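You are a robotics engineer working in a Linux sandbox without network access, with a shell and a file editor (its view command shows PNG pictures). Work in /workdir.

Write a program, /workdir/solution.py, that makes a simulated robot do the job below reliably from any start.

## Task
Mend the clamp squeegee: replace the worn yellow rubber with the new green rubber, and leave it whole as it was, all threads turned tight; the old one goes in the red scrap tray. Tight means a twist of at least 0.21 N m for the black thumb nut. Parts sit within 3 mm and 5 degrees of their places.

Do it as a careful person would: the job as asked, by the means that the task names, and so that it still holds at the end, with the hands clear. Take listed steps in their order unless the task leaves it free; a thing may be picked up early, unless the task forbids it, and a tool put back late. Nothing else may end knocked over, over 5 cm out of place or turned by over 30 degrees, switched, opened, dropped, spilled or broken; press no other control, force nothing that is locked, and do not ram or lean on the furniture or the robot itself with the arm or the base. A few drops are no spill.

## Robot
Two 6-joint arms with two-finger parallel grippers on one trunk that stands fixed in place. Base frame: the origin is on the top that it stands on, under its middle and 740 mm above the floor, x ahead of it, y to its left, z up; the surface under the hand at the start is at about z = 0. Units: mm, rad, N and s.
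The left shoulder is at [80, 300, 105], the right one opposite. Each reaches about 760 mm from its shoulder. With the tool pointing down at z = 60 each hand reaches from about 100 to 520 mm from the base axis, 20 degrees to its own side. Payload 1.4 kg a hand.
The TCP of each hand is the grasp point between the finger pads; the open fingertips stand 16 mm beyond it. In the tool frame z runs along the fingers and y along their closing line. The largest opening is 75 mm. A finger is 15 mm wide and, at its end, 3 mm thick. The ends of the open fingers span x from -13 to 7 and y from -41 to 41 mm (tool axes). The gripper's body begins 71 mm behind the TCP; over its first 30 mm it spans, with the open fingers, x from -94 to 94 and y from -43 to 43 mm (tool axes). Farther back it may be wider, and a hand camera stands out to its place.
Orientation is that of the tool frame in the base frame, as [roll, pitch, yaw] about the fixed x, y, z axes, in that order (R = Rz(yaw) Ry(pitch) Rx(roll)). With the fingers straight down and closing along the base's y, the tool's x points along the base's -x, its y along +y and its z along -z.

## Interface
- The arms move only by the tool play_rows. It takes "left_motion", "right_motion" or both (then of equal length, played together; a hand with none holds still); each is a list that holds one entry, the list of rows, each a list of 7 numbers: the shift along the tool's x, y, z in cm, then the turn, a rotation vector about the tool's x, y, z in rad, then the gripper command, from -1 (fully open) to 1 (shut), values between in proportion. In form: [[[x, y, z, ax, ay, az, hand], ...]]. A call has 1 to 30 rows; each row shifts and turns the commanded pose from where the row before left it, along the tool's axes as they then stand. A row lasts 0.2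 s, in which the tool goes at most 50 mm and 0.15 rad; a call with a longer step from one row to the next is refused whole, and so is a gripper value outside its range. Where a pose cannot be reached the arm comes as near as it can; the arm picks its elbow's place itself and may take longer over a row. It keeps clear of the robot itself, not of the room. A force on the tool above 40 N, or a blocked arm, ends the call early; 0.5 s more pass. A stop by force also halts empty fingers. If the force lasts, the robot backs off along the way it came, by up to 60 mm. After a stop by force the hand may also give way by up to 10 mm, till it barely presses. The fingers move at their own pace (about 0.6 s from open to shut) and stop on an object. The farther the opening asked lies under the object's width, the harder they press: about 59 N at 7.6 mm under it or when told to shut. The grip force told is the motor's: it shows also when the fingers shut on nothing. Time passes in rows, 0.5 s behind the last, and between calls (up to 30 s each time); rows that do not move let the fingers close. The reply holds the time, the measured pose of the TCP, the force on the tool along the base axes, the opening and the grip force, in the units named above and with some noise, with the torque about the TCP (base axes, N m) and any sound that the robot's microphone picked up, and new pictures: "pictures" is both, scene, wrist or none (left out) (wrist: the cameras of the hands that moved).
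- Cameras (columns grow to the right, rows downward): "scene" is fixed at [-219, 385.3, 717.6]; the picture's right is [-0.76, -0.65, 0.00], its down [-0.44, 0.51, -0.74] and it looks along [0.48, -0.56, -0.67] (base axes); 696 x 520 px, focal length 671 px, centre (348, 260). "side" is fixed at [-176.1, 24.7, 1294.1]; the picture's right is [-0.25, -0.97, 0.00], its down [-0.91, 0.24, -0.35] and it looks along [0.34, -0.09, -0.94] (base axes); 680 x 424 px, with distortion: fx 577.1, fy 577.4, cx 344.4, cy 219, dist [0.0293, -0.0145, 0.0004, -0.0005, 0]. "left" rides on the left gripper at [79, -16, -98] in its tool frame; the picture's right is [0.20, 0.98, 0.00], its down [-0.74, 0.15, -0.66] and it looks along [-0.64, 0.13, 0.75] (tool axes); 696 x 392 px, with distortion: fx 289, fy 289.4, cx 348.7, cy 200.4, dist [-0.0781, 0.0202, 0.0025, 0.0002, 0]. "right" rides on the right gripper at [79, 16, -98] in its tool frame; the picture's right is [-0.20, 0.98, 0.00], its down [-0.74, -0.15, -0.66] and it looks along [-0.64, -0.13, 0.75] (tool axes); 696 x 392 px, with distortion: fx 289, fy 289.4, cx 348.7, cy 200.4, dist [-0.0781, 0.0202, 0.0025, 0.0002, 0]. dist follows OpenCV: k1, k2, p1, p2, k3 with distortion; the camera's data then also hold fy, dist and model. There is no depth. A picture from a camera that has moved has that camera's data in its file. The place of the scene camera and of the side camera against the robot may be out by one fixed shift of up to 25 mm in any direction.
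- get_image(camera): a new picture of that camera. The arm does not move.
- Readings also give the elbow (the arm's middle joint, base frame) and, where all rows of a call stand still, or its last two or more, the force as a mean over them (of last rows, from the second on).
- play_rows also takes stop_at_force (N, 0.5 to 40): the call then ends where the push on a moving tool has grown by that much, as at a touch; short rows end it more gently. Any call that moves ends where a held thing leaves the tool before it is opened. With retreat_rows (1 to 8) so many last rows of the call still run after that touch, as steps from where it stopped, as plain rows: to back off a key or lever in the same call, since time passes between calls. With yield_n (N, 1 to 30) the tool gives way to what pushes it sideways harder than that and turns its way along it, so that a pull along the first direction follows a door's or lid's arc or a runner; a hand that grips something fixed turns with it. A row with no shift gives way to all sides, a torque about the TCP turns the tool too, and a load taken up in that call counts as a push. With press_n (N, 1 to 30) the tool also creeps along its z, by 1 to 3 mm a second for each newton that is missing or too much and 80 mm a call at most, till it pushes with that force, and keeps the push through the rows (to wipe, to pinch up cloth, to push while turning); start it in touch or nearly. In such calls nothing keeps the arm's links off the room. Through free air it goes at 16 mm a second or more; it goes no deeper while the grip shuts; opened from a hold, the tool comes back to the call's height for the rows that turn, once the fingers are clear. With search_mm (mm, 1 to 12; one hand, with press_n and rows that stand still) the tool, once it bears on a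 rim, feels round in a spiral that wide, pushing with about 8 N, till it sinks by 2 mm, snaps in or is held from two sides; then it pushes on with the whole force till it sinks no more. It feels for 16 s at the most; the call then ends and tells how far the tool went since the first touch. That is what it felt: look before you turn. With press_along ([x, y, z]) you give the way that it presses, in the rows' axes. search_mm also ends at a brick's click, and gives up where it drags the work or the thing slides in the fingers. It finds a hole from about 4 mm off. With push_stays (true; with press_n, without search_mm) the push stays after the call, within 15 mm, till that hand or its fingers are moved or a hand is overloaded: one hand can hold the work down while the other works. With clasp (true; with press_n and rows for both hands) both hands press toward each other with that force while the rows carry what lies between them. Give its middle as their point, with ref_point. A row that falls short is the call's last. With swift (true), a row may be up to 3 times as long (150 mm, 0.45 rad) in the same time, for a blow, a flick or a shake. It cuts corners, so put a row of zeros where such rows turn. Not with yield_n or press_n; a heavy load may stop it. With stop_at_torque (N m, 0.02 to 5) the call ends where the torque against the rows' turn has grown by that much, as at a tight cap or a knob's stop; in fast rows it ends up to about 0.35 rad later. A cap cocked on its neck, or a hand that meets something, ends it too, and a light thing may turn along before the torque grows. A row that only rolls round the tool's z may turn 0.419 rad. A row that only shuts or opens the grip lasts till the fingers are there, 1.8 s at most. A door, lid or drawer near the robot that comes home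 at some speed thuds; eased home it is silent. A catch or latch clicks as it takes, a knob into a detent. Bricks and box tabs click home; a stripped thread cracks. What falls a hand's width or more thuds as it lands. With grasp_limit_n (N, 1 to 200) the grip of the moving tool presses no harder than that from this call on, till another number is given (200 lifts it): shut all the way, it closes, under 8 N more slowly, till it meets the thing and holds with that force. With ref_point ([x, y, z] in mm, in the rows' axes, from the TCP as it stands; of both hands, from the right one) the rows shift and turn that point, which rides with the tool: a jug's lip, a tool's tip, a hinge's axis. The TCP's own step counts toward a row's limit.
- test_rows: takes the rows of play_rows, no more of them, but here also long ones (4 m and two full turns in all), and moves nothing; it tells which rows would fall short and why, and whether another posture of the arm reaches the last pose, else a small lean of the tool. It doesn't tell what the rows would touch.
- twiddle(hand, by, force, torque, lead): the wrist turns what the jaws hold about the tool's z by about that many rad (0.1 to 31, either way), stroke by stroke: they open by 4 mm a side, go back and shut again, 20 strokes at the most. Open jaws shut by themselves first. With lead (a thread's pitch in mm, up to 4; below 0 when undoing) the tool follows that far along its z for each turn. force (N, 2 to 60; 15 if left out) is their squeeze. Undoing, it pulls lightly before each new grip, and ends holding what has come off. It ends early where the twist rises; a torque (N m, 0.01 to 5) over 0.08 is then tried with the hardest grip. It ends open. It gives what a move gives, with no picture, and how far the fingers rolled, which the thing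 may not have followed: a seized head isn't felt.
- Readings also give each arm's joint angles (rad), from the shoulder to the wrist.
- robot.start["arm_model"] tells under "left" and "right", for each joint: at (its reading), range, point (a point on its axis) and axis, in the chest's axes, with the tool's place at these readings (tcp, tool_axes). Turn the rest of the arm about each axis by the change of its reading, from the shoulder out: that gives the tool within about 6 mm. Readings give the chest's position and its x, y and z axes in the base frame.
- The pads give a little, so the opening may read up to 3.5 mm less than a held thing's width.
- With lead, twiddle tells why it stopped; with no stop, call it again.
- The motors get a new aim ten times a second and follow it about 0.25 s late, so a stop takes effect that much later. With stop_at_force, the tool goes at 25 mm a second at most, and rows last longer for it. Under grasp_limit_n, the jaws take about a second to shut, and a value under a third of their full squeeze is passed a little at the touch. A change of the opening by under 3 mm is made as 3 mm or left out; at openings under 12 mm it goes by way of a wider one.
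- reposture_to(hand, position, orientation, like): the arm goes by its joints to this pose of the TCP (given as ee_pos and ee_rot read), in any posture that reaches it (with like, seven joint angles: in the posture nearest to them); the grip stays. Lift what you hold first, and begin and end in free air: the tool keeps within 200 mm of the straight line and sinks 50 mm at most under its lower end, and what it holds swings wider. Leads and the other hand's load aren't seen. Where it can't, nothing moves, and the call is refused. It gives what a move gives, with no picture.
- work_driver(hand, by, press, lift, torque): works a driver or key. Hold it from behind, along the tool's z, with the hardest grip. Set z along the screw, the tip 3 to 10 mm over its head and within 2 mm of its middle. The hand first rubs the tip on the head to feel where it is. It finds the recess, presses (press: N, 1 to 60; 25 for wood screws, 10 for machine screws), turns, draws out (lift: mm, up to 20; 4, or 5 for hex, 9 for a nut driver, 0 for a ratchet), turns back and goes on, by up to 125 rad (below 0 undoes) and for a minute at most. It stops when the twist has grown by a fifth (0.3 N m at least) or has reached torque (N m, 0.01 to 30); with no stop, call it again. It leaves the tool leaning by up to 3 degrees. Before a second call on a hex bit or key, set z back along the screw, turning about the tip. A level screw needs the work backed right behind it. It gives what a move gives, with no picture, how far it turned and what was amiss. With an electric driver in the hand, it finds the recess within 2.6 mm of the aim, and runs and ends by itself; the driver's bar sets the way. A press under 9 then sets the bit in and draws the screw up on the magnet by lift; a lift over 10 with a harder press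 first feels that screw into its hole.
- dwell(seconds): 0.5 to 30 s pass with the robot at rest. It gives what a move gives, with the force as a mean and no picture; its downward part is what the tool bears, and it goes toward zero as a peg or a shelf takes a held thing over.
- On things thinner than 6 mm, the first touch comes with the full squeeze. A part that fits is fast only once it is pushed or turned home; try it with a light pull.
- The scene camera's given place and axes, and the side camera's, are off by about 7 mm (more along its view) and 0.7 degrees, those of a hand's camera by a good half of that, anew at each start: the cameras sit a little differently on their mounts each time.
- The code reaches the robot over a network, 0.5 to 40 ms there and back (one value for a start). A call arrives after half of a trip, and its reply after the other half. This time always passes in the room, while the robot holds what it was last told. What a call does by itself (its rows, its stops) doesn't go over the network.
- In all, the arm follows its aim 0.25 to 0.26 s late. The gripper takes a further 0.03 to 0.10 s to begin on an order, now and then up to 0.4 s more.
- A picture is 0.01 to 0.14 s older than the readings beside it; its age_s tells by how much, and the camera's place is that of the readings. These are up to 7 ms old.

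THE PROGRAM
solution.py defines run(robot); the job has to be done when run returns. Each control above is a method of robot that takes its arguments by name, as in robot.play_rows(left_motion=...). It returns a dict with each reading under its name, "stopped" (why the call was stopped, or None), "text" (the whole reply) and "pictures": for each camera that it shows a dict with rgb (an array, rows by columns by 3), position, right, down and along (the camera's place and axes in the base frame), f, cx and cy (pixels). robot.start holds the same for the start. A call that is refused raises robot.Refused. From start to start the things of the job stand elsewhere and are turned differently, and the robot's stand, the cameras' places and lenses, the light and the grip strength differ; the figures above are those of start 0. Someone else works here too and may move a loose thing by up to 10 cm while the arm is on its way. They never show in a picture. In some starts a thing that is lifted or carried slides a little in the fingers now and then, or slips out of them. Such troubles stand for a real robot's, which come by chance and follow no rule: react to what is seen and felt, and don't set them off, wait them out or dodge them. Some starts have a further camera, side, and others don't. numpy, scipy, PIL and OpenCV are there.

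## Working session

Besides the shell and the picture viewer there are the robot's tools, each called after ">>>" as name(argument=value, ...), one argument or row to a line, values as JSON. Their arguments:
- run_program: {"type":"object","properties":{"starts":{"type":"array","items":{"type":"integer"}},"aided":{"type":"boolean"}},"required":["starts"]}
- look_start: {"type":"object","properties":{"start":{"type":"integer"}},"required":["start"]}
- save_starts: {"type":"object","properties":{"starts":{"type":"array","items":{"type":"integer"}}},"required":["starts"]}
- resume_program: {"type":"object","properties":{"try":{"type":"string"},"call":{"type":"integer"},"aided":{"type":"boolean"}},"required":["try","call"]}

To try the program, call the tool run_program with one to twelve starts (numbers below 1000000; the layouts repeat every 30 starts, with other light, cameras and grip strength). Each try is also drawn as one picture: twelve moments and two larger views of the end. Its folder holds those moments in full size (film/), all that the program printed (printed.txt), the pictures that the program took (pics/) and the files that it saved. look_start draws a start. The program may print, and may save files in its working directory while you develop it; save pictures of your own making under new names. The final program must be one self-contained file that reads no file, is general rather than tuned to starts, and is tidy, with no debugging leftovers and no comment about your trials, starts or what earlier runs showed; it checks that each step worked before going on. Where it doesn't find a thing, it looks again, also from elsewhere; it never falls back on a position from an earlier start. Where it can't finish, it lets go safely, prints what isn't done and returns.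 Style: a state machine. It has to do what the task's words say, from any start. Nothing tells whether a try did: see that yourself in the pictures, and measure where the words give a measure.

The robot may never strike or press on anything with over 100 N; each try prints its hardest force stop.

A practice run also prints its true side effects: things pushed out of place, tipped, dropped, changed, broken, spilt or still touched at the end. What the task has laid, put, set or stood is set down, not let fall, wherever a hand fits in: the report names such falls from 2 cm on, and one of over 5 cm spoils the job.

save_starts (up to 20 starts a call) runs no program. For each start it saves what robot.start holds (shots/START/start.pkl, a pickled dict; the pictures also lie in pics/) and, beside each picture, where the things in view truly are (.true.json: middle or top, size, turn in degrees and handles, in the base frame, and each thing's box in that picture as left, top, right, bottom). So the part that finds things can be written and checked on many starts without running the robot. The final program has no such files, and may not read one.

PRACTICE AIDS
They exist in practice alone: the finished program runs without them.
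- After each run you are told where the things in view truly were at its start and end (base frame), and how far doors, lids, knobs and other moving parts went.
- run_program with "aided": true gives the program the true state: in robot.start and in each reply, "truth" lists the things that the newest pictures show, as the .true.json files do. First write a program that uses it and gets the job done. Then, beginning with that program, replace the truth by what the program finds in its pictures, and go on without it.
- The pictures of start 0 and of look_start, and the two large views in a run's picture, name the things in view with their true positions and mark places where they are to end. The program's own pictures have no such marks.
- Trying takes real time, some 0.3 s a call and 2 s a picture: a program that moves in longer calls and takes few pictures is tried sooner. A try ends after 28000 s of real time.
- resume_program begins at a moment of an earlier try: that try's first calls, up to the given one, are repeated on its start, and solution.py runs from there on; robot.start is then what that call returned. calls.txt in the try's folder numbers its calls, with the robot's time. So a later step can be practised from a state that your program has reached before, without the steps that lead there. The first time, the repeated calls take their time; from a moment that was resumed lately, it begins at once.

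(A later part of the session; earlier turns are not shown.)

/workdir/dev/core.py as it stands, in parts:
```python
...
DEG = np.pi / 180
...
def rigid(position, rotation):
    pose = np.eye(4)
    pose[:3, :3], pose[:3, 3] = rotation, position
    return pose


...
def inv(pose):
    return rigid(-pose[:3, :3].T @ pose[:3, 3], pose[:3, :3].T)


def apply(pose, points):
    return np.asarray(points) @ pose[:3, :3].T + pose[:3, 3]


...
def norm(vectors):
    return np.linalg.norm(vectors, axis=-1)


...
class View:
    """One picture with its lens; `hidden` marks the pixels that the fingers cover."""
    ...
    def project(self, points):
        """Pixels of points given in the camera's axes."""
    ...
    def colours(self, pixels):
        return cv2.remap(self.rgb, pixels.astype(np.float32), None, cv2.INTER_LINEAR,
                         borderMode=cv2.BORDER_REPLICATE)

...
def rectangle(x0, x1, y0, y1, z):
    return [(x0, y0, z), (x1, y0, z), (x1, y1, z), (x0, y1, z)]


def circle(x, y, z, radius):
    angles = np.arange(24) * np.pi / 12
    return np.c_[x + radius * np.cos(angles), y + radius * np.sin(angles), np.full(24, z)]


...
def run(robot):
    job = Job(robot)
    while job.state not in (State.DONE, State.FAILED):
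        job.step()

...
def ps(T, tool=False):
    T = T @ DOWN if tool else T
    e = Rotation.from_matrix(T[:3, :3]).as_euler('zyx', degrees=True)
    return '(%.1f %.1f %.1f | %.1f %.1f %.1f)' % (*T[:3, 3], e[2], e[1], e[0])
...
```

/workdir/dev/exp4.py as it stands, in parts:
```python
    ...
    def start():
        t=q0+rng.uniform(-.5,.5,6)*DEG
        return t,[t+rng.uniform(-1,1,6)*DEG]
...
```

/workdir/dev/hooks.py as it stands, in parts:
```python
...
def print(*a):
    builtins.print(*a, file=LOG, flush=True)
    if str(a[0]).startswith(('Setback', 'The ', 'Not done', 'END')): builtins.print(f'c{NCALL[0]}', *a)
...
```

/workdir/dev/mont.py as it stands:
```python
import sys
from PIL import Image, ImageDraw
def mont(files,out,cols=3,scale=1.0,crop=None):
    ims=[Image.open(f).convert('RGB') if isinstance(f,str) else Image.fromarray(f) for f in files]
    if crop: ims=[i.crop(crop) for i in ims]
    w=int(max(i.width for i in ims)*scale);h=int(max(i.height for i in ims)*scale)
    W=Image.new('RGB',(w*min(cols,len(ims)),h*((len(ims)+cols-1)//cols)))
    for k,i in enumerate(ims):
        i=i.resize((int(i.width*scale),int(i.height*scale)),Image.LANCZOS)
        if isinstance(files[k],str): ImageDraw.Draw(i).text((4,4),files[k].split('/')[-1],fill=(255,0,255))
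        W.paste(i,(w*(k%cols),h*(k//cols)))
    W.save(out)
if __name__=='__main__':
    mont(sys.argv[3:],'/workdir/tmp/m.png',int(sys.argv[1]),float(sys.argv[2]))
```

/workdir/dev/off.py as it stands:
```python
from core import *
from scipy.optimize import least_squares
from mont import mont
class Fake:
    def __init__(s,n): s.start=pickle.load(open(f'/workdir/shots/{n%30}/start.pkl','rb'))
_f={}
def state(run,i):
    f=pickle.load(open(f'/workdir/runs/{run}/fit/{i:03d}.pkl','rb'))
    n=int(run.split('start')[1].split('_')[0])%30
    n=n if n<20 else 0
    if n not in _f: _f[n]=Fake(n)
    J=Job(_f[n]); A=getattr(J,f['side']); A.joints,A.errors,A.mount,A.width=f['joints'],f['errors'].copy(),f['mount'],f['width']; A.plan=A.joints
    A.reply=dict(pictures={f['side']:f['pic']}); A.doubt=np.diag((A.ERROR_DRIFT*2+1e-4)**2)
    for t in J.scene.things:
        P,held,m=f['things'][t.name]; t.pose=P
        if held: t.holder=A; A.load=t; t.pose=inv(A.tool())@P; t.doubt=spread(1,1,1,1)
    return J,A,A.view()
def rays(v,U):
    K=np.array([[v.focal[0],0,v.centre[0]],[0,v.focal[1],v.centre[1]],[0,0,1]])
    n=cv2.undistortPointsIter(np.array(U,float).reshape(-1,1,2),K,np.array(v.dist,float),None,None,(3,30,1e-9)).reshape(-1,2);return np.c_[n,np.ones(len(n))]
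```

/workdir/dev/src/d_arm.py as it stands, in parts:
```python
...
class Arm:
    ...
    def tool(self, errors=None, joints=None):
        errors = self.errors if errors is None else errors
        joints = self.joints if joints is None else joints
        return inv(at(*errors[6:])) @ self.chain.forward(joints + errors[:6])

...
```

View /workdir/tmp/m.png

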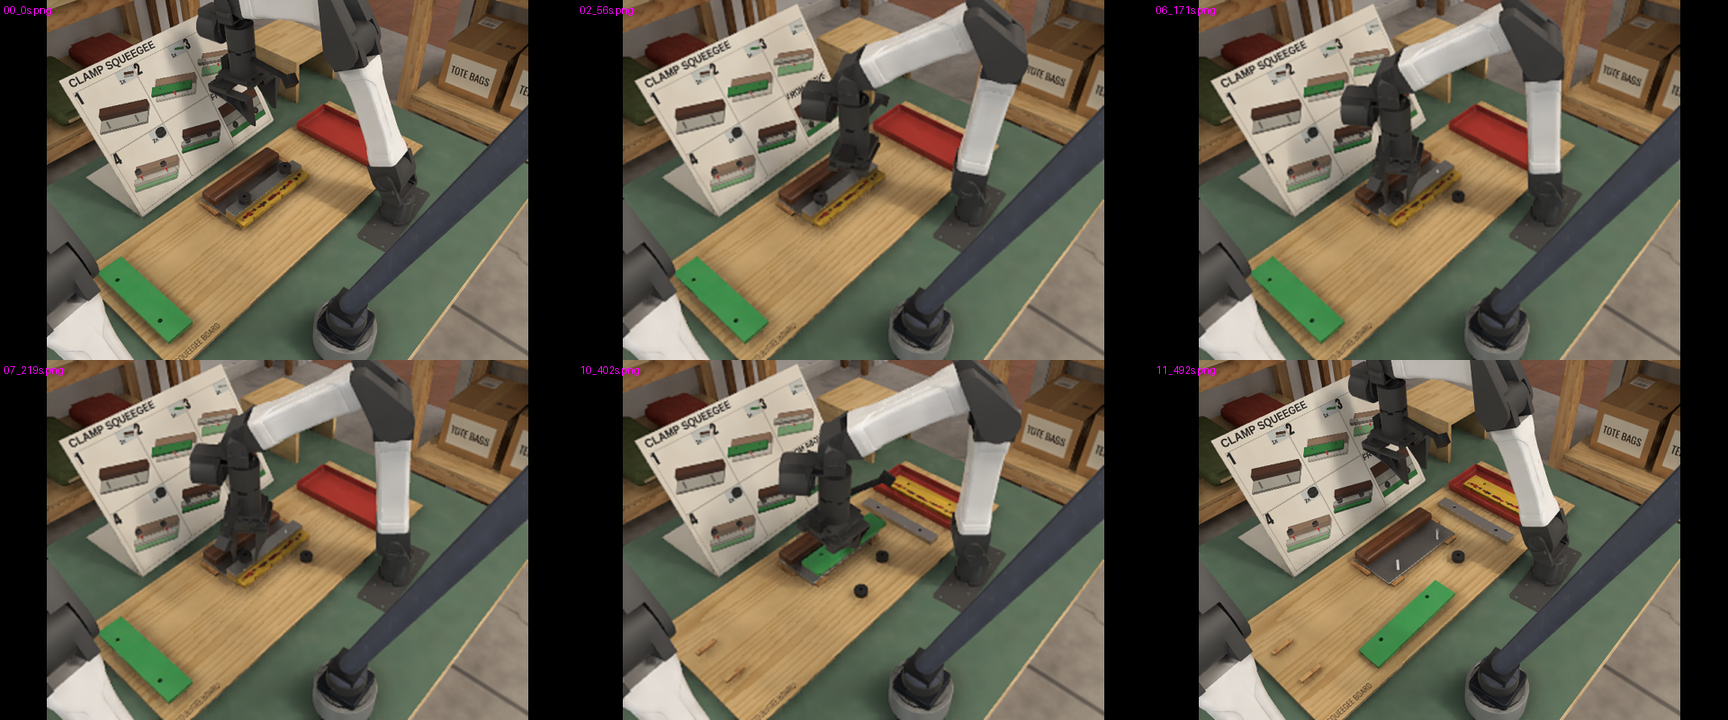

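```bash
cd /workdir/dev; cat > /workdir/tmp/g.py <<'E'
import sys; sys.path.insert(0,'/workdir/dev')
from off import *
outs=[]
for n in range(20):
    s=pickle.load(open(f'/workdir/shots/{n}/start.pkl','rb'))
    v=View(s['pictures']['scene'])
    for side in ('right','left'):
        T=rigid(s[side+'_ee_pos'],Rotation.from_euler('xyz',s[side+'_ee_rot']).as_matrix())
        P=lambda p: v.project(apply(inv(v.told_pose)@T,np.array(p,float)))
        c=P([[0,0,-70]])[0]
        if not (90<c[0]<v.size[0]-90 and 80<c[1]<v.size[1]-80): continue
        d=apply(inv(T),v.told_pose[:3,3]); d/=norm(d)
        x0,y0=int(c[0]-90),int(c[1]-80)
        im=cv2.resize(np.uint8(255*(v.rgb[y0:y0+160,x0:x0+180]/255)**.6),None,fx=3.2,fy=3.2,interpolation=cv2.INTER_CUBIC)
        Q=lambda p: np.int32((P(p)-[x0,y0])*3.2)
        for z in (-71,):
            cv2.polylines(im,[Q(rectangle(-94,94,-43,43,z))],True,(255,0,0),1)
        for p in Q([[0,37.5,16],[0,-37.5,16],[79,16 if side=='right' else -16,-98]]): cv2.circle(im,tuple(p),3,(0,255,0),-1)
        print(n,side,d); f=f'/workdir/tmp/g{n}{side}.png'; cv2.imwrite(f,im[...,::-1]); outs.append((-abs(d[1]),f))
import subprocess; subprocess.run(['python3','/workdir/dev/mont.py','3','1']+[f for _,f in sorted(outs)[:6]])
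E
python3 /workdir/tmp/g.py
```

```text
0 right [ 0.58  0.62 -0.52]
1 right [-0.47 -0.01 -0.88]
1 left [-0.43 -0.47 -0.77]
2 right [ 0.55  0.63 -0.55]
3 right [ 0.53  0.58 -0.62]
4 right [ 0.43  0.59 -0.68]
5 right [ 0.43  0.56 -0.71]
6 right [-0.03  0.79 -0.61]
7 right [ 0.36  0.8  -0.49]
7 left [ 0.49  0.53 -0.69]
8 right [ 0.41  0.59 -0.7 ]
9 right [ 0.5   0.57 -0.65]
10 right [ 0.53  0.64 -0.56]
11 right [ 0.51  0.72 -0.47]
11 left [ 0.65  0.39 -0.65]
13 right [ 0.6   0.66 -0.46]
13 left [ 0.71  0.4  -0.58]
14 right [ 0.45  0.69 -0.56]
14 left [ 0.57  0.35 -0.75]
17 right [ 0.72 -0.19 -0.67]
18 right [ 0.59  0.64 -0.49]
19 right [-0.03  0.8  -0.6 ]
```

View /workdir/tmp/m.png

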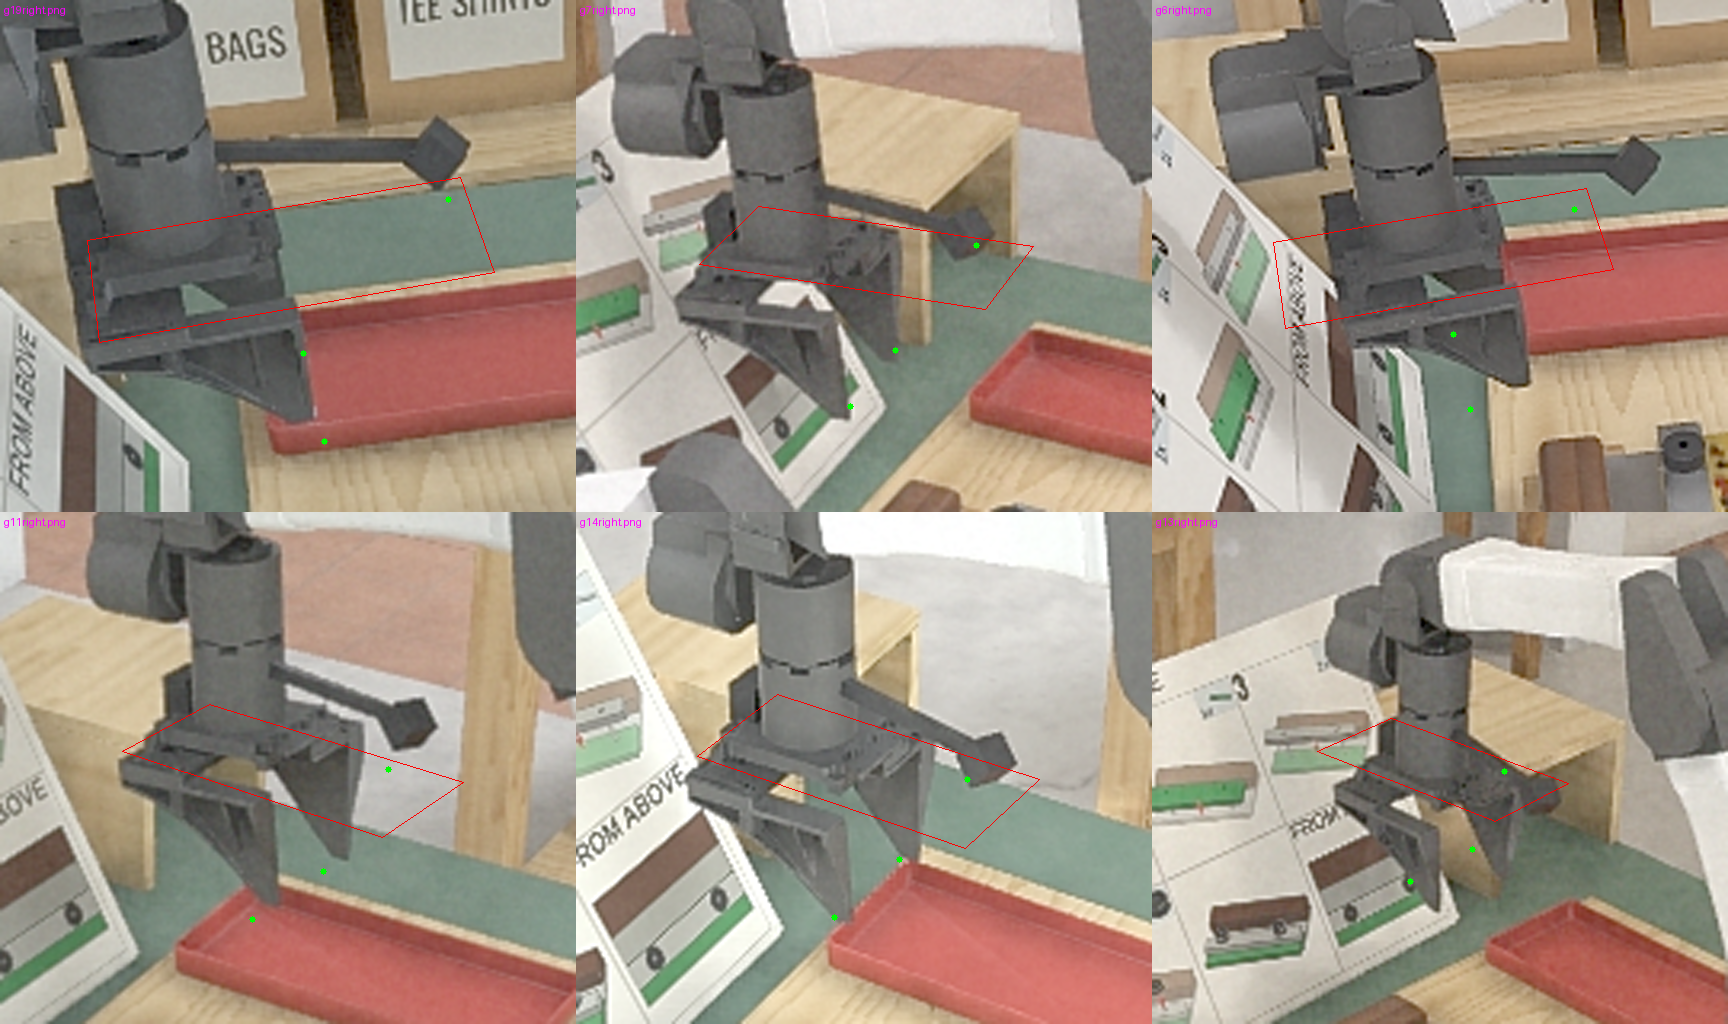

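```bash
cd /workdir/dev; cat > /workdir/tmp/g.py <<'E'
import sys,glob; sys.path.insert(0,'/workdir/dev')
from off import *
rows=[]
for run in ['013_start0','013_start1','013_start11','013_start2','013_start4','013_start7']:
    J,A,v=state(run,2); A=J.right; last=None
    for f in sorted(glob.glob(f'/workdir/runs/{run}/fit/*.pkl')):
        f=pickle.load(open(f,'rb'))
        if f['side']!='right': continue
        if last is not None:
            dq=f['joints']-last['joints']
            a=A.tool(last['errors'],f['joints']); b=f['tool']
            rows.append(np.r_[norm(dq[:5]),abs(dq[5]),(b-a)[:3,3],Rotation.from_matrix(b[:3,:3]@a[:3,:3].T).as_rotvec()/DEG])
        last=f
R=np.array(rows)
for lo,hi in ((0,.03),(.03,.1),(.1,.25),(.25,.5),(.5,1),(1,5)):
  for l6,h6 in ((0,.3),(.3,9)):
    m=(R[:,0]>=lo)&(R[:,0]<hi)&(R[:,1]>=l6)&(R[:,1]<h6)
    if m.sum()>2: print(lo,hi,l6,m.sum(),np.sqrt((R[m,2:]**2).mean(0)),abs(R[m,2:]).max(0))
print(A.chain.low,A.chain.high)
E
python3 /workdir/tmp/g.py; cd /workdir/runs; grep -B4 -m1 Setback 013_start7/log.txt | cut -c1-200; grep -B12 -m2 "Setback (check" 013_start1/log.txt | cut -c1-220
```

```text
0 0.03 0 229 [0.29 0.39 0.21 0.05 0.04 0.1 ] [0.81 1.67 0.75 0.2  0.17 0.3 ]
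0.03 0.1 0 87 [0.45 0.58 0.3  0.06 0.08 0.13] [1.15 1.98 0.79 0.19 0.39 0.37]
0.1 0.25 0 100 [0.38 0.5  0.34 0.08 0.06 0.14] [1.35 1.41 0.83 0.24 0.18 0.34]
0.1 0.25 0.3 9 [0.51 1.16 0.64 0.22 0.17 0.22] [0.89 1.69 1.17 0.34 0.26 0.32]
0.25 0.5 0 40 [1.25 0.74 0.48 0.13 0.1  0.1 ] [4.88 3.13 1.19 0.38 0.36 0.25]
0.25 0.5 0.3 64 [0.85 1.12 0.64 0.18 0.18 0.22] [2.21 2.18 1.38 0.48 0.43 0.47]
0.5 1 0 21 [0.64 0.81 0.61 0.29 0.19 0.23] [1.27 1.49 1.09 0.58 0.35 0.38]
0.5 1 0.3 33 [1.02 1.88 0.85 0.42 0.27 0.21] [2.95 3.22 2.26 0.64 0.56 0.44]
1 5 0 4 [1.83 2.57 1.65 0.65 0.26 0.21] [2.67 3.62 2.21 1.03 0.34 0.27]
1 5 0.3 18 [1.96 2.07 1.26 0.54 0.32 0.22] [4.03 4.2  3.49 0.88 0.7  0.6 ]
[-2.55 -1.51  0.06 -1.51  0.06 -2.03] [2.99 2.03 3.02 1.51 3.08 2.03]
318 c153 r pick/align (-10.5 -6.3 33.6 | -0.1 0.0 90.1) d (-0.8 0.2 0.1 | 0.0 0.1 0.0) F [ 0.   0.5 -0.6] Mz -0.02 w 65.0 0.2  
  #37 (-10.5 -6.3 33.5 | -0.1 0.1 90.0) B:1.00 H:0.93 old:0.30 n0:0.89 n1:1.00 
     T new (-20 325 22 y90 t0) clam(-20 -166 15 y270 t0) blac(-70 9 17 y20 t0) blac(-71 -47 17 y24 t0) worn(-11 -1 22 y0 t0) sque(36 -1 28 y0 t0) red (-20 -271 20 y90 t0)
      try old (-0.3 -0.4 17.0 | -0.0 0.0 0.0) 0.26
Setback (lay the worn rubber in the scrap tray): the worn rubber is not where it was
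767 c349 r find/travel (-44.7 1.3 125.4 | 0.3 0.0 28.6) d (0.8 1.0 0.4 | 0.3 -0.2 -0.0) F [-0.2 -0.4 -0.9] Mz 0.01 w 74.9 0.1  
  #110 (-44.7 0.4 125.2 | 0.2 0.0 28.6) B:0.79 H:0.79 T:0.78 new:1.00 bar:0.91 n0:0.93 n1:0.35 
     T new (-10 1 21 y-1 t0) clam(-0 1 32 y0 t0) blac(1 61 46 y85 t0) blac(-1 -59 46 y79 t0) worn(-20 -271 18 y270 t0) sque(38 0 28 y-1 t0) red (-21 -270 20 y90 t0)
768 c350 r find/travel (-45.0 1.1 125.3 | 0.2 0.0 28.6) d (0.5 1.0 0.3 | 0.2 -0.1 -0.1) F [-0.6 -0.4 -0.1] Mz 0.04 w 74.9 0.1  
  #111 (-45.0 0.9 125.3 | 0.2 0.0 28.6) B:0.81 H:0.83 T:0.78 new:1.00 bar:0.91 n0:0.93 n1:0.39 
     T new (-10 1 21 y-1 t0) clam(-0 1 32 y0 t0) blac(1 61 46 y85 t0) blac(-1 -59 46 y79 t0) worn(-20 -271 18 y270 t0) sque(38 0 28 y-1 t0) red (-21 -270 20 y90 t0)
769 c351 r find/travel (-44.8 0.6 125.3 | 0.2 0.0 28.6) d (0.5 0.4 0.3 | 0.1 -0.1 -0.1) F [ 0.1  0.1 -0.2] Mz -0.02 w 74.9 0.0  
  #112 (-45.1 0.9 125.2 | 0.2 0.0 28.6) B:0.81 H:0.90 T:0.78 new:1.00 bar:0.91 n0:0.90 n1:0.43 
     T new (-10 1 21 y-1 t0) clam(-0 1 32 y0 t0) blac(1 61 46 y85 t0) blac(-1 -59 46 y79 t0) worn(-20 -271 18 y270 t0) sque(38 0 28 y-1 t0) red (-21 -270 20 y90 t0)
770 c352 r find/travel (-44.5 0.4 125.4 | 0.2 0.0 28.4) d (0.6 0.1 0.4 | 0.2 -0.0 -0.2) F [ 0.3  0.  -0.2] Mz 0.01 w 74.9 0.0  
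  #113 (-45.1 0.9 125.3 | 0.2 0.1 28.6) B:0.79 H:0.83 T:0.74 new:1.00 bar:0.90 n0:0.93 n1:0.48 
     T new (-10 1 21 y-1 t0) clam(-0 1 32 y0 t0) blac(1 61 46 y85 t0) blac(-1 -59 46 y79 t0) worn(-20 -271 18 y270 t0) sque(38 0 28 y-1 t0) red (-21 -270 20 y90 t0)
Setback (check the mended squeegee): the left nut is not in its place
--
775 c355 r find/travel (-45.5 -0.0 125.6 | 0.2 -0.2 28.5) d (-0.5 0.2 0.6 | 0.1 -0.3 -0.2) F [0.2 0.4 0.9] Mz -0.03 w 74.9 0.0  
  #115 (-45.4 -0.0 125.6 | 0.2 -0.3 28.4) B:0.78 H:0.93 T:0.78 new:1.00 bar:0.90 n0:0.90 n1:0.35 
     T new (-10 1 21 y-1 t0) clam(-0 1 32 y0 t0) blac(1 61 46 y85 t0) blac(-1 -59 46 y79 t0) worn(-20 -271 18 y270 t0) sque(38 0 28 y-1 t0) red (-21 -270 20 y90 t0)
776 c356 r find/travel (-45.6 0.1 125.5 | 0.2 -0.3 28.5) d (-0.5 0.4 0.5 | 0.1 -0.3 -0.2) F [-0.2 -0.8  0.7] Mz -0.03 w 74.9 0.1  
  #116 (-45.5 0.0 125.6 | 0.2 -0.3 28.5) B:0.79 H:0.93 T:0.78 new:1.00 bar:0.94 n0:0.90 n1:0.35 
     T new (-10 1 21 y-1 t0) clam(-0 1 32 y0 t0) blac(1 61 46 y85 t0) blac(-1 -59 46 y79 t0) worn(-20 -271 18 y270 t0) sque(38 0 28 y-1 t0) red (-21 -270 20 y90 t0)
777 c357 r find/travel (-45.7 0.3 125.5 | 0.2 -0.1 28.7) d (-0.5 0.6 0.5 | 0.1 -0.2 0.0) F [ 0.1  0.5 -0.2] Mz 0.0 w 74.9 0.2  
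  #117 (-45.6 0.2 125.5 | 0.3 -0.2 28.6) B:0.81 H:0.89 T:0.78 new:1.00 bar:0.90 n0:0.93 n1:0.39 
     T new (-10 1 21 y-1 t0) clam(-0 1 32 y0 t0) blac(1 61 46 y85 t0) blac(-1 -59 46 y79 t0) worn(-20 -271 18 y270 t0) sque(38 0 28 y-1 t0) red (-21 -270 20 y90 t0)
778 c358 r find/travel (-46.1 -0.2 124.7 | 0.0 0.0 28.6) d (-1.1 0.3 -0.3 | 0.1 0.0 -0.0) F [-0.4  0.3 -0.2] Mz 0.0 w 74.9 0.1  
  #118 (-46.2 -0.2 124.9 | 0.0 0.1 28.6) B:0.84 H:0.95 T:0.78 new:0.94 bar:0.89 n0:0.87 n1:0.35 
     T new (-10 1 21 y-1 t0) clam(-0 1 32 y0 t0) blac(1 61 46 y85 t0) blac(-1 -59 46 y79 t0) worn(-20 -271 18 y270 t0) sque(38 0 28 y-1 t0) red (-21 -270 20 y90 t0)
Setback (check the mended squeegee): the left nut is not in its place
```

```bash
cd /workdir/dev; python3 - <<'E'
from off import *
for i in (108,109,110,113,118,125):
    J,A,v=state('013_start1',i); print(i,[ps(t.pose) for t in (J.handle,J.new,J.bar,*J.nuts)])
E
cd ../runs; python3 ../dev/mont.py 2 1 013_start1/fit/113.jpg 013_start7/fit/037.jpg 013_start1/fit/0{70,74}.jpg
```

```text
108 ['(-0.4 -0.7 -0.0 | -0.0 -0.0 -0.3)', '(-0.0 -0.4 17.0 | -0.0 0.0 -0.5)', '(-0.1 -1.0 26.0 | 0.0 -0.0 0.5)', '(-0.1 -60.8 38.0 | -0.0 -0.0 -71.3)', '(-0.4 58.7 38.1 | -0.0 0.0 -50.8)']
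109 ['(-0.4 -0.7 -0.0 | -0.0 -0.0 -0.4)', '(-0.0 -0.5 17.0 | -0.0 0.0 -0.5)', '(-0.1 -0.9 26.0 | 0.0 -0.0 0.4)', '(-0.1 -60.9 38.0 | -0.0 -0.0 -71.2)', '(-0.4 58.7 38.1 | -0.0 0.0 -50.8)']
110 ['(-0.3 -0.2 -0.0 | -0.0 -0.0 -0.4)', '(0.8 0.3 16.8 | -0.0 0.0 -0.8)', '(0.5 -0.2 26.0 | 0.0 -0.0 0.3)', '(0.4 -60.2 37.8 | -0.0 -0.0 -71.2)', '(-3.2 56.4 38.1 | -0.0 0.0 -50.8)']
113 ['(-0.2 -0.1 -0.0 | -0.0 -0.0 -0.5)', '(0.9 0.2 16.8 | -0.0 0.0 -0.8)', '(0.3 -0.1 26.6 | 0.0 -0.0 0.2)', '(0.6 -60.4 37.5 | 0.0 0.0 -71.0)', '(-3.3 56.5 38.2 | -0.0 0.0 -50.8)']
118 ['(-0.0 0.2 -0.0 | -0.0 0.0 -0.6)', '(0.8 0.3 16.9 | -0.0 0.0 -0.8)', '(-0.3 0.3 27.4 | 0.0 -0.0 0.2)', '(0.9 -60.3 37.0 | 0.0 0.0 -70.8)', '(-3.2 56.5 38.1 | -0.0 0.0 -50.8)']
125 ['(0.0 0.1 -0.0 | -0.0 0.0 -0.7)', '(0.7 0.1 16.9 | -0.0 0.0 -0.8)', '(-0.9 0.5 28.2 | 0.0 -0.0 0.2)', '(1.3 -60.7 36.4 | 0.0 0.0 -70.5)', '(-3.2 56.7 38.0 | -0.0 0.0 -50.8)']
```

View /workdir/tmp/m.png

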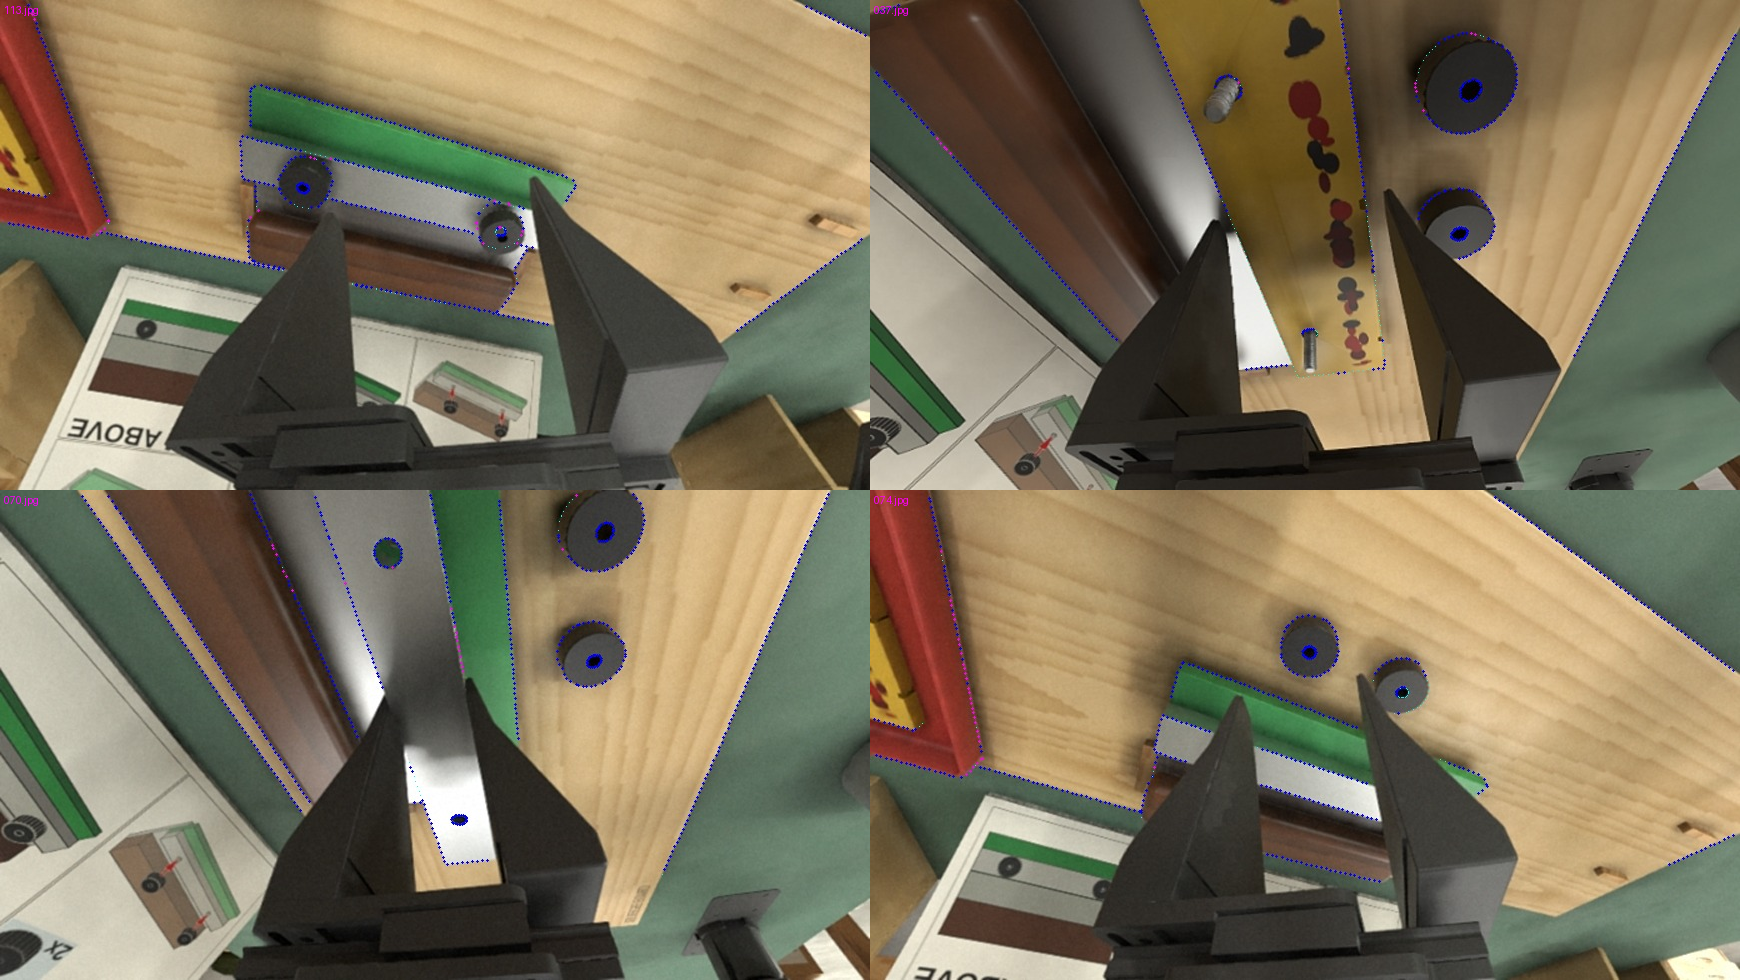

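```bash
cd /workdir/dev; cp -r src src_v1; python3 - <<'E'
from off import *
def top(run,i,x0,x1,y0,y1,z,res=0.25):
    J,A,v=state(run,i); cam=A.tool()@A.mount
    g=np.dstack(np.meshgrid(np.arange(x0,x1,res),np.arange(y0,y1,res)))
    im=v.colours(v.project(apply(inv(cam),np.insert(g,2,z,axis=2)))).astype(np.uint8).copy()
    for x in range(x0,x1,10): cv2.line(im,(int((x-x0)/res),0),(int((x-x0)/res),12),(255,0,0)); cv2.putText(im,str(x),(int((x-x0)/res),24),0,.35,(255,0,0))
    for y in range(y0,y1,10): cv2.line(im,(0,int((y-y0)/res)),(12,int((y-y0)/res)),(255,0,0)); cv2.putText(im,str(y),(14,int((y-y0)/res)+4),0,.35,(255,0,0))
    return im
a=top('013_start1',113,-120,80,280,380,17); b=top('013_start1',113,-120,80,280,380,9)
J,A,v=state('013_start4',47); c=cv2.resize(v.rgb[55:125,430:570].astype(np.uint8),(800,400),interpolation=cv2.INTER_CUBIC)
d=top('013_start4',47,-130,-30,80,130,25,0.125)
cv2.imwrite('/workdir/tmp/m.png',np.vstack([np.hstack([a,b]),np.hstack([c,d])])[...,::-1])
E
```

```text
(no output)
```

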